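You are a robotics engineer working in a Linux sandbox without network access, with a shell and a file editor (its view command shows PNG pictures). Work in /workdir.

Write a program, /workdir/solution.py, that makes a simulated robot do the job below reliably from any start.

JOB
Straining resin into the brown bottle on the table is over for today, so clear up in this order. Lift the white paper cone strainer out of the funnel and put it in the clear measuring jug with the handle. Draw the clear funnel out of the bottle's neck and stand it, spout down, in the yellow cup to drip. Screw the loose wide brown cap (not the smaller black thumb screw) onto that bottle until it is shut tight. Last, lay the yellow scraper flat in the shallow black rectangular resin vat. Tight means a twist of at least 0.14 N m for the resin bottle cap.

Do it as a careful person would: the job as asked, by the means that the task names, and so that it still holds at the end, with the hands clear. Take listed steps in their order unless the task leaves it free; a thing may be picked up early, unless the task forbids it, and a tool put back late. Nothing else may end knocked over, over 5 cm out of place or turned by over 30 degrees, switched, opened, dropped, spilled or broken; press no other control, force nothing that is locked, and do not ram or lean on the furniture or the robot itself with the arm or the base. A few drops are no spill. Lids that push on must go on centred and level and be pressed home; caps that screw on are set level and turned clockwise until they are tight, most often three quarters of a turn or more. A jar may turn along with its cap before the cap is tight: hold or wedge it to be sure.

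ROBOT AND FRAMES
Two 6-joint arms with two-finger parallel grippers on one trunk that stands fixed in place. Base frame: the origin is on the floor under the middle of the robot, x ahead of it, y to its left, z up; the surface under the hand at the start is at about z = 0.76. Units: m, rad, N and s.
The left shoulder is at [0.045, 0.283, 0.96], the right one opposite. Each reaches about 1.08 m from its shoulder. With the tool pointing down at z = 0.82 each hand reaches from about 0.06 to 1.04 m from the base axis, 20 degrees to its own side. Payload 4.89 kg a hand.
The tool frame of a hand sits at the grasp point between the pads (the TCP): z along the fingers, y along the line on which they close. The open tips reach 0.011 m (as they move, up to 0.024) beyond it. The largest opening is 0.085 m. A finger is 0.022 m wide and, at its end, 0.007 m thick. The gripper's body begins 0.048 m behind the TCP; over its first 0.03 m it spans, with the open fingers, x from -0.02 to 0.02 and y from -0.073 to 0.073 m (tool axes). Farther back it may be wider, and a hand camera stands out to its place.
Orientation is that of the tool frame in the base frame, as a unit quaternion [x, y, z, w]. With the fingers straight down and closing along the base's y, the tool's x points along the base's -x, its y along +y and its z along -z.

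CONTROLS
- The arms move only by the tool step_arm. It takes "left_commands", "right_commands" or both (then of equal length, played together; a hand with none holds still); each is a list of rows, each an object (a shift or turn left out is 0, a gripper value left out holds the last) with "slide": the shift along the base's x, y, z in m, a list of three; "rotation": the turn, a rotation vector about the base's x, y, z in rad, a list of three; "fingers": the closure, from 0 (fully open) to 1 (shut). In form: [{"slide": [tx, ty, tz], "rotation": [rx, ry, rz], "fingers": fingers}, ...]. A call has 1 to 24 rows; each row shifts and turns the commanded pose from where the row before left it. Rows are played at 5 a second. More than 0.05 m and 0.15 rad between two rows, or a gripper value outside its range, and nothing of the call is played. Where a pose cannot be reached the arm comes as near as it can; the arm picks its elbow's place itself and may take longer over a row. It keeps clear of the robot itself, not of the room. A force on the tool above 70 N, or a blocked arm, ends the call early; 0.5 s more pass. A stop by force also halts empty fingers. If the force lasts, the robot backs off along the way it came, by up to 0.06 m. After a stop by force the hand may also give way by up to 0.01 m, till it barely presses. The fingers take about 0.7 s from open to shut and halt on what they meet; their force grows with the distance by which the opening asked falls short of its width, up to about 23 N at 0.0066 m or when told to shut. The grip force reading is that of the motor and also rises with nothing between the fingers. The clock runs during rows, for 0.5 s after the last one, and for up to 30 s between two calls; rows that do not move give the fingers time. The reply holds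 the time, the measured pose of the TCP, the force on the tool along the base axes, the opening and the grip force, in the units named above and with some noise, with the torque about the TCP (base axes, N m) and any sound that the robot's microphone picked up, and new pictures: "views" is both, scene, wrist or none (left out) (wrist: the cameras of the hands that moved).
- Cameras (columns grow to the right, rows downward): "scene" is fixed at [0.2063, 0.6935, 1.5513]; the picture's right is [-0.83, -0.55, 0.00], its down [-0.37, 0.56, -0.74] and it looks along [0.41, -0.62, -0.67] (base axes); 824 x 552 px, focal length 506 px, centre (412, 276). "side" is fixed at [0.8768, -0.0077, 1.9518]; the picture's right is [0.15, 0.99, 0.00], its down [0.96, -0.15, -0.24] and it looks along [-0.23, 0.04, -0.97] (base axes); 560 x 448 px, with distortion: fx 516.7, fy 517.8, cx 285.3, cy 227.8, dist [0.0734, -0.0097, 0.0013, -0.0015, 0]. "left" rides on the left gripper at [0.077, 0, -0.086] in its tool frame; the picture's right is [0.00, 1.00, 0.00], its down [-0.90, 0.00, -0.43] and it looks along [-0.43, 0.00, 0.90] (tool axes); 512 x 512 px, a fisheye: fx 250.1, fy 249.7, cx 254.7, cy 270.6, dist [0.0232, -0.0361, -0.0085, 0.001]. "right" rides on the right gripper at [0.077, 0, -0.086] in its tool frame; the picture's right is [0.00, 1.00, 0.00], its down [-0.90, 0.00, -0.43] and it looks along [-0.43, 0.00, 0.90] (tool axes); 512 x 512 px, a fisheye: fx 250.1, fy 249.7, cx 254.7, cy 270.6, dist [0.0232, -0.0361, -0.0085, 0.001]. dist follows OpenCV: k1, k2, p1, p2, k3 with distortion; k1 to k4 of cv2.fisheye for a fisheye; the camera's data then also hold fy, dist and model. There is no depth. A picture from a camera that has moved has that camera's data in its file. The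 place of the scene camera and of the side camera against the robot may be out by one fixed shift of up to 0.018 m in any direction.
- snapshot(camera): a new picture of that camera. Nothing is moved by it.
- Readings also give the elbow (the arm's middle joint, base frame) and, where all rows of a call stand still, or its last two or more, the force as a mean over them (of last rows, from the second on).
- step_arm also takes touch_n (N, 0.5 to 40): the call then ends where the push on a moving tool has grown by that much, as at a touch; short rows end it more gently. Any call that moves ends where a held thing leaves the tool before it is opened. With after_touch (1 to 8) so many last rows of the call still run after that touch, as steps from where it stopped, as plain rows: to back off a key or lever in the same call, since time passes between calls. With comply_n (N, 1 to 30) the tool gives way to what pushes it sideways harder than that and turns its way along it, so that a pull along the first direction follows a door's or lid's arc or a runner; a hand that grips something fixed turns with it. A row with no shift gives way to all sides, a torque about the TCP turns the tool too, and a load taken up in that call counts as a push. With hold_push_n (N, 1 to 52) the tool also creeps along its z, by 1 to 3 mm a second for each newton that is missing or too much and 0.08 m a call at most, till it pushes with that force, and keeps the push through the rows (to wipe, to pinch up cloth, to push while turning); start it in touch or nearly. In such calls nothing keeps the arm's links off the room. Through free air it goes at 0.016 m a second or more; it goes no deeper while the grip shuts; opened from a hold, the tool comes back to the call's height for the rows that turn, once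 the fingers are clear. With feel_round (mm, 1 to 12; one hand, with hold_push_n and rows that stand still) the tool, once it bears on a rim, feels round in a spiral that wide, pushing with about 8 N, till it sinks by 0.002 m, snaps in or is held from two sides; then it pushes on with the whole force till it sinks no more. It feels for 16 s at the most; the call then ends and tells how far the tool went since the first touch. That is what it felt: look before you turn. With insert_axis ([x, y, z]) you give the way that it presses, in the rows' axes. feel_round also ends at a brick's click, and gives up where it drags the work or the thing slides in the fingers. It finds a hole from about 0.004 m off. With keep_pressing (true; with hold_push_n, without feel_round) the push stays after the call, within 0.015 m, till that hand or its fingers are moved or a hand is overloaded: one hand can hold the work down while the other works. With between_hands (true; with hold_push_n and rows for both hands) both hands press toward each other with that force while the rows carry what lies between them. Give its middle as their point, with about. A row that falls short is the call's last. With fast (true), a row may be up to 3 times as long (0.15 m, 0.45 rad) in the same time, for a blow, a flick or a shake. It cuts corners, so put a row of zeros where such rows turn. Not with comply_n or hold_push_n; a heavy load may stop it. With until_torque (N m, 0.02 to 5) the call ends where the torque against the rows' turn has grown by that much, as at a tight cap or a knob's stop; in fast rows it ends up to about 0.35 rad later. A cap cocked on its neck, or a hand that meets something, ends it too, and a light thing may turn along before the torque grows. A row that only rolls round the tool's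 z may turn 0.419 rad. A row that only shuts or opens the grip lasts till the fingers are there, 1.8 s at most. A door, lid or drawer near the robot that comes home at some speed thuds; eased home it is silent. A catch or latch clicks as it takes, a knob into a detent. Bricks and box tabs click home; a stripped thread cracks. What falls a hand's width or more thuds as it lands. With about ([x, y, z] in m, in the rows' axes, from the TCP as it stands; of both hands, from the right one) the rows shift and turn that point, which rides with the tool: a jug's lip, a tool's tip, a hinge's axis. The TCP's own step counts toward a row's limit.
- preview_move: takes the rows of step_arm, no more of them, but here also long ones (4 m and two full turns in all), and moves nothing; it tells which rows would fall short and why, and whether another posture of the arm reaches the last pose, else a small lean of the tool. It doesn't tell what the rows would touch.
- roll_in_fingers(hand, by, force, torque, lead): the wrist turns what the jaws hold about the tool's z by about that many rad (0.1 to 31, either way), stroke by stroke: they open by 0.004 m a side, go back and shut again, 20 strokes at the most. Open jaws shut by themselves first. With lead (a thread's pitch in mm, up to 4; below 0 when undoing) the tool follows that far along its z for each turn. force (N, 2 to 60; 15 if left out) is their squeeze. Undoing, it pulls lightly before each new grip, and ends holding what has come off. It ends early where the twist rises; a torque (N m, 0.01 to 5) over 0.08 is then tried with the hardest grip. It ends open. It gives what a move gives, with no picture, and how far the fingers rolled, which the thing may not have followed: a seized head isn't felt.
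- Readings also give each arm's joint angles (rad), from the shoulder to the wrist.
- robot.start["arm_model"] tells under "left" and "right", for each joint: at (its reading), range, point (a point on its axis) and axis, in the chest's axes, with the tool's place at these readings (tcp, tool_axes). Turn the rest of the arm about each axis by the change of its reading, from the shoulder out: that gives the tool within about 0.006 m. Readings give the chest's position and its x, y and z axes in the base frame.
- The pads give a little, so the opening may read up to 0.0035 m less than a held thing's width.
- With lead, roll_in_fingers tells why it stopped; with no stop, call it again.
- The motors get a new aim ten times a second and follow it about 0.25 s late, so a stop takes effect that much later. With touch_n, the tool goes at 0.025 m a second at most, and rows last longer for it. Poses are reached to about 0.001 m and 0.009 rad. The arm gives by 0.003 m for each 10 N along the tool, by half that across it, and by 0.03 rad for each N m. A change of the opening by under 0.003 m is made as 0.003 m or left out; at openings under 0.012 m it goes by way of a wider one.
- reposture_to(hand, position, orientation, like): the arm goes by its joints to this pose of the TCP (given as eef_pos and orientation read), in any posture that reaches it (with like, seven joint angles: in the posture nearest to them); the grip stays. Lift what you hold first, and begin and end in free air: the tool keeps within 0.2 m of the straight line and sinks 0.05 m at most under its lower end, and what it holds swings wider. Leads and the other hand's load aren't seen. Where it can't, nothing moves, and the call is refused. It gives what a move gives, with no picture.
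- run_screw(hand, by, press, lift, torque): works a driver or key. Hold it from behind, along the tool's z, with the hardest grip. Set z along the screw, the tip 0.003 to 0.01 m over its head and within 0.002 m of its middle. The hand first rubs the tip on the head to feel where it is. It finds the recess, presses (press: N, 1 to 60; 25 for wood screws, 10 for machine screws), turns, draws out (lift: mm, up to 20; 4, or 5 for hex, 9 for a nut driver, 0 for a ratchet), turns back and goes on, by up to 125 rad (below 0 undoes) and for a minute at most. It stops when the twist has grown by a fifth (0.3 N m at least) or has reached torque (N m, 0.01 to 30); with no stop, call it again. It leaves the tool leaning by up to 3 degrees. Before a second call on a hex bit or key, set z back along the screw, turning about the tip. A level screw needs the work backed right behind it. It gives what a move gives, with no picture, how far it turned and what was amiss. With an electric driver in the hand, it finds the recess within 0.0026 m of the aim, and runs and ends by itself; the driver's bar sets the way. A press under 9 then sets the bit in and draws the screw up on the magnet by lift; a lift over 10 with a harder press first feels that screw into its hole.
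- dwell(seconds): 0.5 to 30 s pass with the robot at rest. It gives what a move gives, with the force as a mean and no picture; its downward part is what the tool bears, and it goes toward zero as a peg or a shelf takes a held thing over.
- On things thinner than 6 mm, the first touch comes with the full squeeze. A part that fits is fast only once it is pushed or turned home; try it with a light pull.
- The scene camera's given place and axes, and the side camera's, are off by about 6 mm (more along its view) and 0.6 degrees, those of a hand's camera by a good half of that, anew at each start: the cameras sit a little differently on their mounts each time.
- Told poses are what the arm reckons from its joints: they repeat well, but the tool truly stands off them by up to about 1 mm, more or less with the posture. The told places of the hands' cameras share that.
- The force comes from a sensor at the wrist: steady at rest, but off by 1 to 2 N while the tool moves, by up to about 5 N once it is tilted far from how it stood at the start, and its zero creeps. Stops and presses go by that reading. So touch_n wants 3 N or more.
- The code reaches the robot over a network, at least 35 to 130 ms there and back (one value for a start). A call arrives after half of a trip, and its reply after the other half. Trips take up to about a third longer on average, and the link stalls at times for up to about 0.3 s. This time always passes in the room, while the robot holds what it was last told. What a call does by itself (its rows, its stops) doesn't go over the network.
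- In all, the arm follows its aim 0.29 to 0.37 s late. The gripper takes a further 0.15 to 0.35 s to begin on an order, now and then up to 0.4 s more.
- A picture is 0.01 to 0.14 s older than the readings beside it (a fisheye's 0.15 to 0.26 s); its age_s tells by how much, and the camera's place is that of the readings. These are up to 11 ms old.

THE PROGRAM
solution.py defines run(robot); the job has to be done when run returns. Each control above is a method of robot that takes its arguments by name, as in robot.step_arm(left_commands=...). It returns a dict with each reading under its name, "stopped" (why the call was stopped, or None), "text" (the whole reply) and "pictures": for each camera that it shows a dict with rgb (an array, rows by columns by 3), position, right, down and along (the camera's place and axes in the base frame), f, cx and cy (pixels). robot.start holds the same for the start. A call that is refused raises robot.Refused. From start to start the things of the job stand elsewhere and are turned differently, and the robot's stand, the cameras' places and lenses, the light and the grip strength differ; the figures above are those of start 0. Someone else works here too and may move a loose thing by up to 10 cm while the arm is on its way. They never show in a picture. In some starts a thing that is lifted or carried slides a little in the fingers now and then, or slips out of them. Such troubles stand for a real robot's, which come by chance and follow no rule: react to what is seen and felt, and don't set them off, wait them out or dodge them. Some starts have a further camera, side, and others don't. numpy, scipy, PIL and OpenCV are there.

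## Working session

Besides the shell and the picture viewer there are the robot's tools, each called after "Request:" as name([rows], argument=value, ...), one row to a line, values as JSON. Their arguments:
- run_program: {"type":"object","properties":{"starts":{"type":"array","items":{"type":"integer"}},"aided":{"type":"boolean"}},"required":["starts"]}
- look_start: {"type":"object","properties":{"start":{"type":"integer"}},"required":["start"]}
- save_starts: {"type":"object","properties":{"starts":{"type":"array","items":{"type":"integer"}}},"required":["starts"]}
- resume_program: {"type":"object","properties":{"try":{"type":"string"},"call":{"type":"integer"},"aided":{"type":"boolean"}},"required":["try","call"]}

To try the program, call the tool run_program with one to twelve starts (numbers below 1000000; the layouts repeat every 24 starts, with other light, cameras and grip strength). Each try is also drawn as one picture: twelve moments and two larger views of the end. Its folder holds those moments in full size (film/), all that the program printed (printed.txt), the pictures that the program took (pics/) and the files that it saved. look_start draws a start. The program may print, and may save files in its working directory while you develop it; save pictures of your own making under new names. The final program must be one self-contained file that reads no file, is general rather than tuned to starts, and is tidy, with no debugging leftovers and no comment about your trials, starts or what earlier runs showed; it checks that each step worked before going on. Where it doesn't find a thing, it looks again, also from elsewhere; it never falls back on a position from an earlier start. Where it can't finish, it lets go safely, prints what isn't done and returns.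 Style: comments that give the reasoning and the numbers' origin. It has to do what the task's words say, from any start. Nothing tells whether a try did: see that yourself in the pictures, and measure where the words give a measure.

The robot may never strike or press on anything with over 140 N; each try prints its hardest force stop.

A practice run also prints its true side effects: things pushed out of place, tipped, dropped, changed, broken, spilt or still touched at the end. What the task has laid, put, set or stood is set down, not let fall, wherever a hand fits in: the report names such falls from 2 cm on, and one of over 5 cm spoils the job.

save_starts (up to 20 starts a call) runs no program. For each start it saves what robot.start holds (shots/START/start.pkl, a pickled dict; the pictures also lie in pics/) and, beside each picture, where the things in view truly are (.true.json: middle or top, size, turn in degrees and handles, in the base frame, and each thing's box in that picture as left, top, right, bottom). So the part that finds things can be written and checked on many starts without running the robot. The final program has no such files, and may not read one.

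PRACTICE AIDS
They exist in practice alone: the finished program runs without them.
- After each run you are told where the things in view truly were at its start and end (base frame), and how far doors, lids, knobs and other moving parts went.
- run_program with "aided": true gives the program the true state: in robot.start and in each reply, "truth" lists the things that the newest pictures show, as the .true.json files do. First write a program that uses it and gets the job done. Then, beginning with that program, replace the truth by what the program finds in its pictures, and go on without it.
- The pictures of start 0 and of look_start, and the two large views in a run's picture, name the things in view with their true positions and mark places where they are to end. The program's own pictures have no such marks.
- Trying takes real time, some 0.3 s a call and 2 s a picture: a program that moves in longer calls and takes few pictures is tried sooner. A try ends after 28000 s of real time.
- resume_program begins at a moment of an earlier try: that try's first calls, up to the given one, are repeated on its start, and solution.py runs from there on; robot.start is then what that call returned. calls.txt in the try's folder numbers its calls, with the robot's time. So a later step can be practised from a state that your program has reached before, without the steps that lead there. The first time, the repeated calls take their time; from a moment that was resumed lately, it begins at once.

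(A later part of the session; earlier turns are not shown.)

```bash
cd /workdir && cat src/00_head.py src/10_geometry.py src/20_camera.py src/30_shapes.py
```

```text
"""Clear up after straining resin.

Strainer into the jug, funnel into the cup, cap onto the bottle, scraper into the vat.
Everything is found with the two hand cameras; base frame, metres, radians and newtons throughout.
"""
import contextlib
import copy
import re

import cv2
import numpy as np
from scipy import ndimage
from scipy.optimize import least_squares
from scipy.spatial.transform import Rotation

TABLE = 0.76                            # height of the table top, as given
WORK_AREA = (0.30, 1.16, -0.72, 0.72)   # x from, to and y from, to: what the two hands can reach of it
UP = np.array([0.0, 0.0, 1.0])
SIDE = {"left": 1, "right": -1}
OTHER = {"left": "right", "right": "left"}


class Trouble(Exception):
    """A step did not work out."""


class NoWay(Trouble):
    """A move was not begun, since no clear way was found for it."""


# ---------------------------------------------------------------------------------------------
# Geometry
# ---------------------------------------------------------------------------------------------

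def norm(v):
    return np.linalg.norm(v, axis=-1)


def unit(v):
    return v / (norm(v)[..., None] + 1e-12)


def wrap(angle):
    return (angle + np.pi) % (2 * np.pi) - np.pi


def heading(angle):
    """Level unit vector(s) at that azimuth."""
    angle = np.asarray(angle, float)
    return np.stack([np.cos(angle), np.sin(angle), 0 * angle], -1)


def azimuth(v):
    return np.arctan2(v[..., 1], v[..., 0])


def turn(rotation_vector):
    return Rotation.from_rotvec(rotation_vector).as_matrix()


def frame(position, axes=np.eye(3)):
    """A 4 x 4 rigid transform."""
    result = np.eye(4)
    result[:3, :3], result[:3, 3] = axes, position
    return result


def standing(x, y, yaw=0.0, z=TABLE):
    return frame([x, y, z], turn(yaw * UP))


def carry(transform, points):
    return points @ transform[:3, :3].T + transform[:3, 3]


def tilt_of(transform):
    return np.arccos(np.clip(transform[2, 2], -1, 1))


def block(xs, ys, zs, count=4):
    """Points that fill a box."""
    return np.stack(np.meshgrid(*(np.linspace(*span, count) for span in (xs, ys, zs))), -1).reshape(-1, 3)


def tip_reach(opening):
    """How far the finger tips stand beyond the TCP: 0.024 shut and 0.011 open, on links 0.057 long."""
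    return 0.024 - 0.057 + np.sqrt(0.057 ** 2 - (opening / 2 - 0.006) ** 2)


# ---------------------------------------------------------------------------------------------
# Pictures
# ---------------------------------------------------------------------------------------------

class View:
    """One fisheye picture of a hand's camera, with the place it was taken from."""

    FIELD = np.radians(62)      # the image circle ends 64 degrees off the axis

    def __init__(self, picture, tool, opening, mount):
        self.told_eye = np.array(picture["position"], float)
        self.told_axes = np.array([picture[name] for name in ("right", "down", "along")], float)
        self.focal = np.array([picture["f"], picture.get("fy", picture["f"])], float)
        self.centre = np.array([picture["cx"], picture["cy"]], float)
        self.lens = np.r_[np.array(picture["dist"], float)[3::-1], 1.0]
        self.set_mount(mount)
        # In logarithms, shade and exposure change only the first channel: brightness, redness, yellowness.
        logs = np.log(np.asarray(picture["rgb"], np.float32) + 8)
        colour = np.dstack([logs.mean(2), logs[..., 0] - logs[..., 1], logs[..., 1] - logs[..., 2]])
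        self.colour = cv2.GaussianBlur(colour, (0, 0), 0.7)
        self.clear = np.ones(logs.shape[:2], np.uint8)
        tip, half = tip_reach(opening), opening / 2
        self.hide(carry(tool, block((-0.02, 0.02), (-0.035, 0.035), (-0.09, -0.059))))
        for side in (-1, 1):        # each finger: its pad, its two links and its knuckle
            mirror = np.array([1, side, 1])
            pad = block((-0.011, 0.011), (half + 0.001, half + 0.008), (tip - 0.04, tip - 0.002))
            joint = block((-0.014, 0.014), (half + 0.002, half + 0.03), (tip - 0.06, tip - 0.044))
            knuckle = block((-0.018, 0.018), (0.012, 0.068), (-0.09, -0.066))
            self.hide(carry(tool, np.r_[pad, joint[joint[:, 1] < half + 0.015]] * mirror))
            self.hide(carry(tool, np.r_[joint, knuckle] * mirror))

    def set_mount(self, mount):
        """Correct the told place by a shift and a turn (six numbers) in the camera's own axes."""
        self.eye = self.told_eye + mount[:3] @ self.told_axes
        self.axes = turn(mount[3:]).T @ self.told_axes

    def hide(self, points):
        """Leave out the part of the picture that a convex body of these points covers."""
        pixels, off_axis = self.project(points)
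        pixels = pixels[off_axis < 1.7]
        if len(pixels) > 2:
            hull = cv2.convexHull(pixels.round().astype(np.int32))
            cv2.fillConvexPoly(self.clear, hull, 0)
            cv2.polylines(self.clear, [hull], True, 0, 5)

    def without(self, bodies, spheres=()):
        """A copy of this view that leaves out convex bodies, each given by points, and spheres (x, y, z, radius)."""
        other = copy.copy(self)
        other.clear = self.clear.copy()
        for points in bodies:
            other.hide(points)
        for sphere in spheres:
            across = np.linalg.svd([sphere[:3] - self.eye])[2][1:]
            other.hide(sphere[:3] + 1.1 * sphere[3] * heading(AROUND[::5])[:, :2] @ across)
        return other

    def project(self, points):
        """Pixels of points, and their angles off the camera's axis."""
        local = (points - self.eye) @ self.axes.T
        radius = np.hypot(local[..., 0], local[..., 1]) + 1e-9
        angle = np.arctan2(radius, local[..., 2])
        bent = angle * np.polyval(self.lens, np.minimum(angle, 1.2) ** 2)
        return local[..., :2] * (bent / radius)[..., None] * self.focal + self.centre, angle

    def on_level(self, pixels, z):
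        """Where the rays of pixels meet the level z."""
        flat = (pixels - self.centre) / self.focal
        bent = angle = norm(flat) + 1e-9
        for _ in range(8):
            angle = bent / np.polyval(self.lens, angle ** 2)
        rays = np.c_[flat * (np.sin(angle) / bent)[:, None], np.cos(angle)] @ self.axes
        return self.eye + rays * ((z - self.eye[2]) / rays[:, 2])[:, None]

    def at_pixels(self, pixels, image=None):
        """Colours at a 2-D array of pixels, and whether these show the room."""
        pixels = pixels.astype(np.float32)
        inside = norm((pixels - self.centre) / self.focal) < self.FIELD * np.polyval(self.lens, self.FIELD ** 2)
        shown = cv2.remap(self.clear, pixels, None, cv2.INTER_NEAREST) > 0
        return cv2.remap(self.colour if image is None else image, pixels, None, cv2.INTER_LINEAR), shown & inside

    def from_above(self, grid, z, image=None):
        """The picture laid onto the level z, and how sharply it shows each cell (0 where it doesn't, 1 at best)."""
        points = grid.coarse + z * UP
        rays = points - self.eye
        pixel_size = norm(rays) / self.focal[0] / np.sqrt(np.maximum(-unit(rays)[..., 2], 1e-6))
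        colour, shown = self.at_pixels(grid.refine(self.project(points)[0]), image)
        sharpness = grid.refine(1 / (1 + (pixel_size / 0.002) ** 2))
        return colour, sharpness * cv2.erode(shown.astype(np.uint8), np.ones((5, 5)))


class Grid:
    """A raster over the table; rows run along x and columns along y."""

    COARSE = 4      # projection is smooth, so it is worked out for every fourth cell only

    def __init__(self, area, step):
        self.step, self.origin = step, np.array([area[0], area[2]], float)
        counts = [int((area[k + 1] - area[k]) / step / self.COARSE) + 1 for k in (0, 2)]
        self.shape = (counts[0] * self.COARSE, counts[1] * self.COARSE)
        cells = np.stack(np.meshgrid(*map(np.arange, counts), indexing="ij"), -1)
        self.coarse = np.dstack([self.place((cells + 0.5) * self.COARSE - 0.5), np.zeros(counts)])

    def place(self, cells):
        return self.origin + np.asarray(cells) * self.step

    def cell(self, places):
        return (np.asarray(places)[..., :2] - self.origin) / self.step

    def refine(self, values):
        return cv2.resize(values.astype(np.float32), self.shape[::-1], interpolation=cv2.INTER_LINEAR)


def table_colour(views):
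    """The table fills most of the work area, so its colour is the median there."""
    grid = Grid(WORK_AREA, 0.01)
    laid = [view.from_above(grid, TABLE) for view in views]
    return np.median(np.concatenate([colour[sharpness > 0.4] for colour, sharpness in laid]), 0)


def is_table(colour, table):
    """Where colours are the table's: its grain, gloss and shadows make it greyer or darker, but not another hue."""
    bright, red, yellow = np.moveaxis(cv2.GaussianBlur(colour, (0, 0), 1.2), -1, 0)
    hue_off = abs(np.arctan2(yellow, red) - np.arctan2(table[2], table[1]))
    return (abs(red / table[1] - 1.05) < 0.55) & (hue_off < 0.33) & (bright < table[0] + 0.7)


def grain_matches(views, table, reach):
    """Pairs of pixels in two views that show the same bit of the table's grain, within reach cells of 1.5 mm."""
    grid, half = Grid(WORK_AREA, 0.0015), 18
    laid = []
    for view in views:
        colour, sharpness = view.from_above(grid, TABLE)
        bare = (sharpness > 0.3) & is_table(colour, table)
        grain = cv2.GaussianBlur(colour[..., 0], (0, 0), 1.0) - cv2.GaussianBlur(colour[..., 0], (0, 0), 6)
        laid.append((grain, cv2.blur(bare.astype(np.float32), (2 * half + 13,) * 2, borderType=0) > 0.95))
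    matches, far = [], half + reach
    for a, (grain_a, bare_a) in enumerate(laid):
        for b, (grain_b, bare_b) in enumerate(laid[:a]):
            for i, j in np.argwhere((bare_a & bare_b)[far:-far:half, far:-far:half]) * half + far:
                score = cv2.matchTemplate(grain_b[i - far:i + far + 1, j - far:j + far + 1],
                                          grain_a[i - half:i + half + 1, j - half:j + half + 1], cv2.TM_CCOEFF_NORMED)
                u, v = np.unravel_index(score.argmax(), score.shape)
                if score[u, v] < 0.6 or min(u, v) == 0 or max(u, v) == 2 * reach:
                    continue
                # A parabola through the peak gives its place, and how well it is fixed along and across the grain.
                s = score[u - 1:u + 2, v - 1:v + 2]
                mixed = (s[0, 2] + s[2, 0] - s[0, 0] - s[2, 2]) / 4
                bend = np.array([[2 * s[1, 1] - s[0, 1] - s[2, 1], mixed], [mixed, 2 * s[1, 1] - s[1, 0] - s[1, 2]]])
                if np.linalg.eigvalsh(bend)[0] > 1e-3:
                    shift = np.array([u, v]) - reach + np.linalg.solve(bend, [s[2, 1] - s[0, 1], s[1, 2] - s[1, 0]]) / 2
                    matches.append((a, b, views[a].project(np.r_[grid.place((i, j)), TABLE])[0],
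                                    views[b].project(np.r_[grid.place((i, j) + shift), TABLE])[0],
                                    np.linalg.cholesky(bend / (1.05 - s[1, 1])).T))
    return matches


def calibrate(views, table):
    """Find how a camera really sits on its hand: all its pictures must put the table's grain in the same place."""
    mount = np.zeros(6)
    spread = np.r_[[0.004] * 3, [0.008] * 3]    # what is told of the mounts: some 4 mm and half a degree
    for reach in (9, 3):
        matches = grain_matches(views, table, reach)
        if len(matches) < 20:
            break
        first, second, first_pixels, second_pixels, weights = map(np.array, zip(*matches))

        def misfit(trial):
            gaps = np.zeros((len(matches), 3))
            for k, view in enumerate(views):
                view.set_mount(trial)
                gaps[first == k] += view.on_level(first_pixels[first == k], TABLE)
                gaps[second == k] -= view.on_level(second_pixels[second == k], TABLE)
            return np.r_[np.einsum("nij,nj->ni", weights, gaps[:, :2] * 1000).ravel(), trial / spread]

        mount = least_squares(misfit, mount, loss="soft_l1", f_scale=0.3, x_scale=0.001).x
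        for view in views:
            view.set_mount(mount)
    return mount


# ---------------------------------------------------------------------------------------------
# The things, and how they are found
# ---------------------------------------------------------------------------------------------

AROUND = np.linspace(0, 2 * np.pi, 60, endpoint=False)


def circle(radius, z):
    return radius * heading(AROUND) + z * UP


def polygon(corners, step=0.005):
    """Points about a step apart along a closed line through the corners."""
    corners = np.array(corners, float)
    return np.concatenate([a + (b - a) * (np.arange(n)[:, None] + 0.5) / n
                           for a, b in zip(corners, np.roll(corners, -1, 0)) for n in [int(norm(b - a) / step) + 1]])


def rectangle(x, y, z):
    return polygon([(x, y, z), (-x, y, z), (-x, -y, z), (x, -y, z)], 0.007)


def strainer_rim(angle):
    """The strainer's wavy rim, from its tip; the two ears lie at angles 0 and pi, where it dips."""
    angle = np.asarray(angle, float)
    radius = 0.0771 + 0.0031 * np.cos(2 * angle)
    height = 0.1151 - 0.0105 * np.cos(2 * angle) - 0.0013 * np.cos(4 * angle)
    return radius[..., None] * heading(angle) + height[..., None] * UP


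class Wall:
    """A band between two closed counter-clockwise curves. Each curve shows as an edge "all" round, on the
    side "near" to the eye, on the "far" side, or not at all; a round band shows its two flanks too."""

    def __init__(self, lower, upper, lower_shows, upper_shows, flanks=True):
        self.lower, self.upper, self.shows, self.flanks = lower, upper, (lower_shows, upper_shows), flanks
        self.along = unit(np.roll(upper, -1, 0) - np.roll(upper, 1, 0))
        self.outward = np.cross(self.along, upper - lower)

    def edges(self, eye):
        """Points on the edges that an eye sees, with the edges' directions."""
        facing = ((eye - self.upper) * self.outward).sum(1)
        seen = {"all": np.isfinite(facing), "near": facing > 0, "far": facing < 0, None: np.isnan(facing)}
        from_below = all(self.shows) and eye[2] < self.lower[0, 2]
        parts = [(curve[seen[shows]], self.along[seen[shows]])
                 for curve, shows in zip((self.lower, self.upper), self.shows[::-1 if from_below else 1])]
        for i in np.flatnonzero(facing * np.roll(facing, -1) < 0) if self.flanks else []:
            j = (i + 1) % len(facing)
            share = facing[i] / (facing[i] - facing[j])
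            low, high = (curve[i] + share * (curve[j] - curve[i]) for curve in (self.lower, self.upper))
            steps = np.linspace(0.08, 0.92, int(norm(high - low) / 0.006) + 2)[:, None]
            parts.append((low + steps * (high - low), np.tile(unit(high - low), (len(steps), 1))))
        return parts


class Shape:
    """A thing's walls in its own frame (origin at its lowest middle point, z up), and how it looks.
< truncated lines 327-333 >
...rk, colour, spread, period=0.0, levels=(1.0,)):
        self.walls, self.mark, self.period = walls, mark, period
        self.inside = np.stack([mark[::3] * [share, share, level] for share in (0.3, 0.7) for level in levels])
        self.colour, self.spread = np.array(colour, np.float32), np.array(spread, np.float32)
        self.points = np.concatenate([np.r_[wall.lower, wall.upper] for wall in walls])
        self.step = 0.003 + norm(mark[:, :2]).max() / 10        # fine enough for a search not to miss it

    def edges(self, eye):
        parts = [part for wall in self.walls for part in wall.edges(eye)]
        return np.concatenate([part[0] for part in parts]), np.concatenate([part[1] for part in parts])

    def likeness(self, colour):
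        return np.exp(-0.5 * (((colour - self.colour) / self.spread) ** 2).sum(-1))


BLADE = block((-0.074, -0.03), (-0.024, 0.024), (0.0, 0.002), 2)        # of the scraper


def scraper_shape():
    """A thin blade 0.042 wide that runs into a handle 0.023 wide and 0.01 high; x points to the handle's end."""
    half = [(0.0705, 0.003, 0.008), (0.0675, 0.0085, 0.008), (0.060, 0.0113, 0.008), (0.003, 0.0113, 0.008),
            (-0.022, 0.0085, 0.004), (-0.040, 0.0185, 0.002), (-0.0705, 0.021, 0.001)]
    top = polygon(half + [(x, -y, z) for x, y, z in half[::-1]], 0.004)
    return Shape([Wall(top * [1, 1, 0.2], top, "near", "far", False)], top * [1, 1, 0] + 0.005 * UP,
                 (5.3, 0.05, 0.5), (0.6, 0.14, 0.25), 2 * np.pi)


# Sizes and colours were measured from close pictures of the things.
WHITE = (5.45, 0.0, 0.0), (0.45, 0.12, 0.14)
BOTTLE_WALLS = [Wall(circle(0.0375, 0.003), circle(0.0375, 0.123), "near", None),         # body
                Wall(circle(0.0187, 0.145), circle(0.0185, 0.166), None, None),           # neck
                Wall(circle(0.016, 0.15), circle(0.016, 0.168), None, "all", False)]      # mouth
SHAPES = {
    "strainer": Shape([Wall(0.55 * strainer_rim(AROUND), strainer_rim(AROUND), None, "all")],
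                      circle(0.072, 0.108), *WHITE, np.pi),
    "funnel": Shape([Wall(circle(0.016, 0.039), circle(0.042, 0.083), None, None),
                     Wall(circle(0.0453, 0.082), circle(0.0453, 0.0855), "near", "far", False)],
                    circle(0.0445, 0.0855), *WHITE),
    "bottle": Shape(BOTTLE_WALLS, circle(0.0375, 0.123), (4.2, 0.22, 0.1), (0.6, 0.14, 0.12),
                    levels=(1.12,)),        # the shoulder, above the white label
    "jug": Shape([Wall(circle(0.0485, 0.002), circle(0.0595, 0.145), "all", "all")], circle(0.0595, 0.145),
                 (4.9, 0.21, 0.13), (0.5, 0.16, 0.13), levels=(1.0, 0.55, 0.1)),
    "cup": Shape([Wall(circle(0.027, 0.0), circle(0.0365, 0.1), "near", "all")], circle(0.0365, 0.1),
                 (5.0, 0.19, 0.93), (0.8, 0.18, 0.4), levels=(1.0, 0.55, 0.1)),
    "cap": Shape([Wall(circle(0.0215, 0.0), circle(0.0212, 0.0215), "near", "all")], circle(0.0212, 0.0215),
                 (4.25, 0.25, 0.15), (0.5, 0.12, 0.11)),
    "vat": Shape([Wall(rectangle(0.082, 0.054, 0.0), rectangle(0.082, 0.054, 0.026), "near", "far", False),
                  Wall(rectangle(0.076, 0.048, 0.004), rectangle(0.076, 0.048, 0.026), "far", "near", False)],
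                 rectangle(0.074, 0.045, 0.012), (5.0, 0.0, -0.06), (0.7, 0.14, 0.18), np.pi),
    "scraper": scraper_shape(),
}

# How things come to lie after a fall, other than upright. On its side a cone rests on its tip and its rim.
OVERTURNED = {"funnel": frame(0.0855 * UP, turn([np.pi, 0, 0])), "cap": frame(0.0215 * UP, turn([np.pi, 0, 0]))}
FALLEN = {"strainer": [frame(0.004 * UP, turn([1.04, 0, 0]))],
          "funnel": [frame(0.005 * UP, turn([1.12, 0, 0])), OVERTURNED["funnel"]],
          "cap": [frame(0.0215 * UP, turn([np.pi / 2, 0, 0]))]}      # overturned, it has the outline that it has upright

CONTRAST = np.array([1.0, 2.0, 2.0], np.float32)    # the table's grain is mostly in brightness, so hue counts double

# How far a fit may move a thing from where it began: three shifts, then three turns.
ON_LEVEL = np.array([0.05, 0.05, 1e-5, 1e-5, 1e-5, 1.0])
LOOSE = np.array([0.01, 0.01, 0.006, 0.1, 0.1, 0.5])
IN_GRIP = np.array([0.004, 0.001, 0.004, 0.02, 0.1, 0.02])      # in the tool's axes: between flat pads it can slide and pivot


def freedom_of(pose):
    """What rests squarely on the table, any way up, stays so; what rests in another thing, or askew, may lean."""
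    upright, square = pose[2, 2] > 0.5, abs(np.sin(2 * tilt_of(pose))) < 0.002
    return ON_LEVEL if square and (pose[2, 3] < TABLE + 0.002 or not upright) else LOOSE


def moved(pose, change, pivot):
    """A pose after a change that is given in the frame pivot."""
    return pivot @ frame(change[:3], turn(change[3:])) @ np.linalg.inv(pivot) @ pose


def edge_evidence(shape, pose, pivot, view, reach):
    """For each edge point of the shape in a view: where edges lie across it within reach (offsets in pixels),
    how clear they are (0 to 1), how the point moves across with the pose, and how many pixels reach is."""
    points, directions = shape.edges(carry(np.linalg.inv(pose), view.eye))
    pixels = view.project(carry(pose, points))[0]
    along = unit(view.project(carry(pose, points + 1e-4 * directions))[0] - pixels)
    across = along[:, ::-1] * [1, -1]
    span = max(2.5, min(reach * view.focal[0] / norm(pose[:3, 3] - view.eye), 20))
    offsets = np.arange(-23, 24.0)
    lines = [view.at_pixels(pixels[:, None] + offsets[:, None] * across[:, None] + shift * along[:, None])
             for shift in (-1.3, 0, 1.3)]       # three lines side by side play down edges that run askew
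    profile = sum(colour for colour, _ in lines) / 3
    shown = ndimage.minimum_filter1d(lines[1][1], 5, 1)
    step = norm((profile[:, 2:] - profile[:, :-2]) * CONTRAST)
    before, here, after = step[:, :-2], step[:, 1:-1], step[:, 2:]
    peaks = (here > before) & (here >= after) & shown[:, 2:-2] & (abs(offsets[2:-2]) <= span + 1)
    where = offsets[2:-2] + peaks * 0.5 * (after - before) / np.maximum(2 * here - before - after, 1e-6)
    clearness = peaks * here ** 2 / (here ** 2 + 0.12 ** 2)     # 0.12 is about twice the step of the grain
    nudged = [view.project(carry(moved(pose, 1e-4 * axis, pivot), points))[0] for axis in np.eye(6)]
    motion = ((nudged - pixels) * across).sum(2).T / 1e-4
    keep = shown[:, 23]
    return where[keep], clearness[keep], motion[keep], np.full(keep.sum(), span)


def fit(shape, pose, views, freedom=ON_LEVEL, reach=0.008, pivot=None):
    """Move the shape till its edges lie on edges in the views.

    Returns the pose, and the share of its visible edges that the views bear out.
    """
    if pivot is None:
        pivot, turning_shows = frame(pose[:3, 3]), shape.period or abs(pose[2, 2]) < 0.9
        freedom = freedom * [1, 1, 1, 1, 1, 1 if turning_shows else 1e-5]
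    start, total = pose, np.zeros(6)
    for share in (1.0, 0.5, 0.2):
        evidence = [edge_evidence(shape, pose, pivot, view, share * reach) for view in views]
        where, clearness, motion, span = map(np.concatenate, zip(*evidence))
        if len(where) < 15:
            return start, 0.0
        change = np.zeros(6)
        for narrowing in (0.6, 0.5, 0.4, 0.3, 0.25, 0.2):
            # Each point leans to the edges near it, softly at first; one with no clear edge near counts little.
            width = np.maximum(span * narrowing, 0.8)[:, None]
            pull = clearness * np.exp(-0.5 * ((where - (motion @ change)[:, None]) / width) ** 2)
            pull /= pull.sum(1, keepdims=True) + 0.3
            weights = pull.sum(1)
            change = np.linalg.solve(motion.T @ (motion * weights[:, None]) + np.diag(8 / freedom ** 2),
                                     motion.T @ (pull * where).sum(1) - 8 * total / freedom ** 2)
        pose, total = moved(pose, change, pivot), total + change
    near = abs(where - (motion @ change)[:, None]) < 1.5
    return pose, float((clearness * near).max(1).mean())


def colour_match(shape, pose, views):
    """How well the inside of the shape has the shape's colour, from 0 to 1."""
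    found = [shape.likeness(colour[shown]) for view in views
             for colour, shown in [view.at_pixels(view.project(carry(pose, shape.inside))[0])]]
    found = np.concatenate(found)
    return float(found.mean()) if len(found) > 8 else 0.0


def edge_lines(colour):
    """A picture's gradients (down + i right), squared: that keeps their line and loses their sign. At most 1 long."""
    smooth = cv2.GaussianBlur(colour * CONTRAST, (0, 0), 0.8)
    slope = ((cv2.Sobel(smooth, -1, 0, 1) + 1j * cv2.Sobel(smooth, -1, 1, 0)) ** 2).sum(2) / 16
    return slope / (abs(slope) + 0.12 ** 2)


def candidates(shape, views, area, base, count):
    """The likeliest poses of a shape that stands upright at height base, by its mark's edge and colour.

    Laid onto the mark's level, all views show the mark in the same place, while things at other heights blur.
    """
    grid = Grid(area, 0.002)
    edges, likeness, weight = (np.zeros(grid.shape, kind) for kind in (np.complex64, np.float32, np.float32))
    for view in views:
        colour, sharpness = view.from_above(grid, base + shape.mark[0, 2])
        edges += sharpness * edge_lines(colour)
        likeness += sharpness * shape.likeness(colour)
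        weight += sharpness
    edges, likeness = (field / (weight + 0.05) for field in (edges, likeness))
    half = int(norm(shape.mark[:, :2]).max() / grid.step) + 3
    yaws = np.arange(0, shape.period + 1e-6, np.radians(6)) if shape.period and np.ptp(norm(shape.mark)) > 1e-6 else [0]
    scores = []
    for yaw in yaws:
        curve = carry(standing(0, 0, yaw), shape.mark)[:, :2] / grid.step + half
        along = unit(np.roll(curve, -1, 0) - np.roll(curve, 1, 0))
        line = np.zeros((2 * half + 1,) * 2, np.complex64)
        np.add.at(line, tuple(curve.round().astype(int).T), -(along @ [1, 1j]) ** 2 / len(curve))
        inside = cv2.fillPoly(np.zeros(line.shape, np.float32), [curve[:, ::-1].round().astype(np.int32)], 1)
        outline = sum(cv2.filter2D(part(edges).copy(), -1, part(line).copy(), borderType=0)
                      for part in (np.real, np.imag))
        scores.append(np.maximum(outline, 0) * cv2.filter2D(likeness, -1, inside / inside.sum(), borderType=0))
    best, turned = np.max(scores, 0), np.argmax(scores, 0)
    peaks = np.argwhere((best == ndimage.maximum_filter(best, 11)) & (best > 0.3 * best.max()) & (best > 0.01))
    peaks = sorted(map(tuple, peaks), key=lambda cell: -best[cell])[:count]
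    return [standing(*grid.place(cell), yaws[turned[cell]], base) for cell in peaks]


def sweep(shape, views, places, attitude, count):
    """The likeliest poses of a shape in an attitude, turned any way, with its middle over one of the places.

    Slower than candidates, but it asks for no level mark: the shape's edges are tried in the pictures themselves.
    """
    middle, images, found = places.mean(0), [], []
    height = carry(attitude, shape.points)[:, 2].mean()
    for view in views:
        lines = edge_lines(view.colour).astype(np.complex64)
        image = np.dstack([lines.real, lines.imag, shape.likeness(view.colour) ** 0.25])    # shade alters the colour
        distance = max(norm(middle + height * UP - view.eye), 0.15)
        images.append(cv2.GaussianBlur(image, (0, 0), shape.step / 2 * view.focal[0] / distance))
    period = 2 * np.pi if abs(attitude[2, 2]) < 0.99 else shape.period
    for yaw in np.arange(0, period or 0.1, np.radians(12)):
        pose = standing(0, 0, yaw, 0) @ attitude
        pose[:2, 3] -= carry(pose, shape.points).mean(0)[:2]
        outline, likeness, seen = np.zeros((3, len(places)))
        for view, image in zip(views, images):
            points, directions = (part[::3] for part in shape.edges(carry(np.linalg.inv(pose), view.eye - middle)))
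            ends = view.project(carry(pose, np.array([points, points + 1e-4 * directions])) + middle)[0]
            across = -(unit(ends[1] - ends[0]) @ [1j, 1]) ** 2
            values, shown = view.at_pixels(view.project(carry(pose, points) + places[:, None])[0], image)
            outline += (shown * (values[..., 0] * across.real + values[..., 1] * across.imag)).mean(1)
            likeness += (shown * values[..., 2]).mean(1)
            seen += shown.mean(1)
        scores = outline * likeness / (seen + 1) ** 2
        for _ in range(3):
            best = places[scores.argmax()]
            found.append((scores.max(), frame(best) @ pose))
            scores[norm(places - best) < 0.04] = -1
    return [pose for _, pose in sorted(found, key=lambda item: -item[0])[:count]]


def area_round(near, reach):
    return np.clip(np.repeat(near, 2) + np.array([-reach, reach] * 2), *np.repeat(np.reshape(WORK_AREA, (2, 2)).T, 2, 1))


def places_in(area, step):
    return Grid(area, step / Grid.COARSE).coarse.reshape(-1, 3) + TABLE * UP


def best_fit(shape, guesses, views, near=(0.0, 0.0), far=np.inf):
    """The best pose no farther than far from a place, and its score: its edges' support times its colour's match."""
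    best = None, 0.0
    for guess in guesses:
        pose, support = fit(shape, guess, views, freedom_of(guess))
        score = support * colour_match(shape, pose, views)
        if score > best[1] and norm(pose[:2, 3] - near) < far:
            best = pose, score
    return best


def find(name, views, base=TABLE, near=(0.0, 0.0), far=np.inf):
    """Pose and score of a thing that stands upright at the height base, no farther than far from a place."""
    shape = SHAPES[name]
    if name == "strainer":      # its rim is far from level
        guesses = sweep(shape, views, places_in(area_round(near, far), shape.step), frame((base - TABLE) * UP), 8)
    else:
        guesses = candidates(shape, views, area_round(near, far + norm(shape.mark[:, :2]).max() + 0.02), base, 4)
    return best_fit(shape, guesses, views, near, far)


def right_way_up(pose, views):
    """The cap's pose, overturned if a near view shows plainly that it is the other way up.

    On its far half, the open end has a rim 0.25 to 0.5 brighter than the inside; the closed end is even to about 0.1.
    From too near, the hand's own shadow hides that.
    """
    for view in views:
        for is_open, end in ((False, pose), (True, pose @ OVERTURNED["cap"])):
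            eye = carry(np.linalg.inv(end), view.eye) - 0.0215 * UP
            arcs = np.linspace(0.0165, 0.021, 10)[:, None, None] * -heading(azimuth(eye) + np.linspace(-1.2, 1.2, 25))
            colour, shown = view.at_pixels(view.project(carry(end, arcs + 0.0215 * UP))[0])
            if 0.14 < norm(eye) < 0.22 and unit(eye)[2] > 0.35 and shown.all(0).sum() > 8:
                bright = np.median(colour[:, shown.all(0), 0], 1)
                rim = bright[-3:].max() - bright[:5].min()
                if rim < 0.1 if is_open else rim > 0.22:
                    return pose @ OVERTURNED["cap"]
    return pose
```

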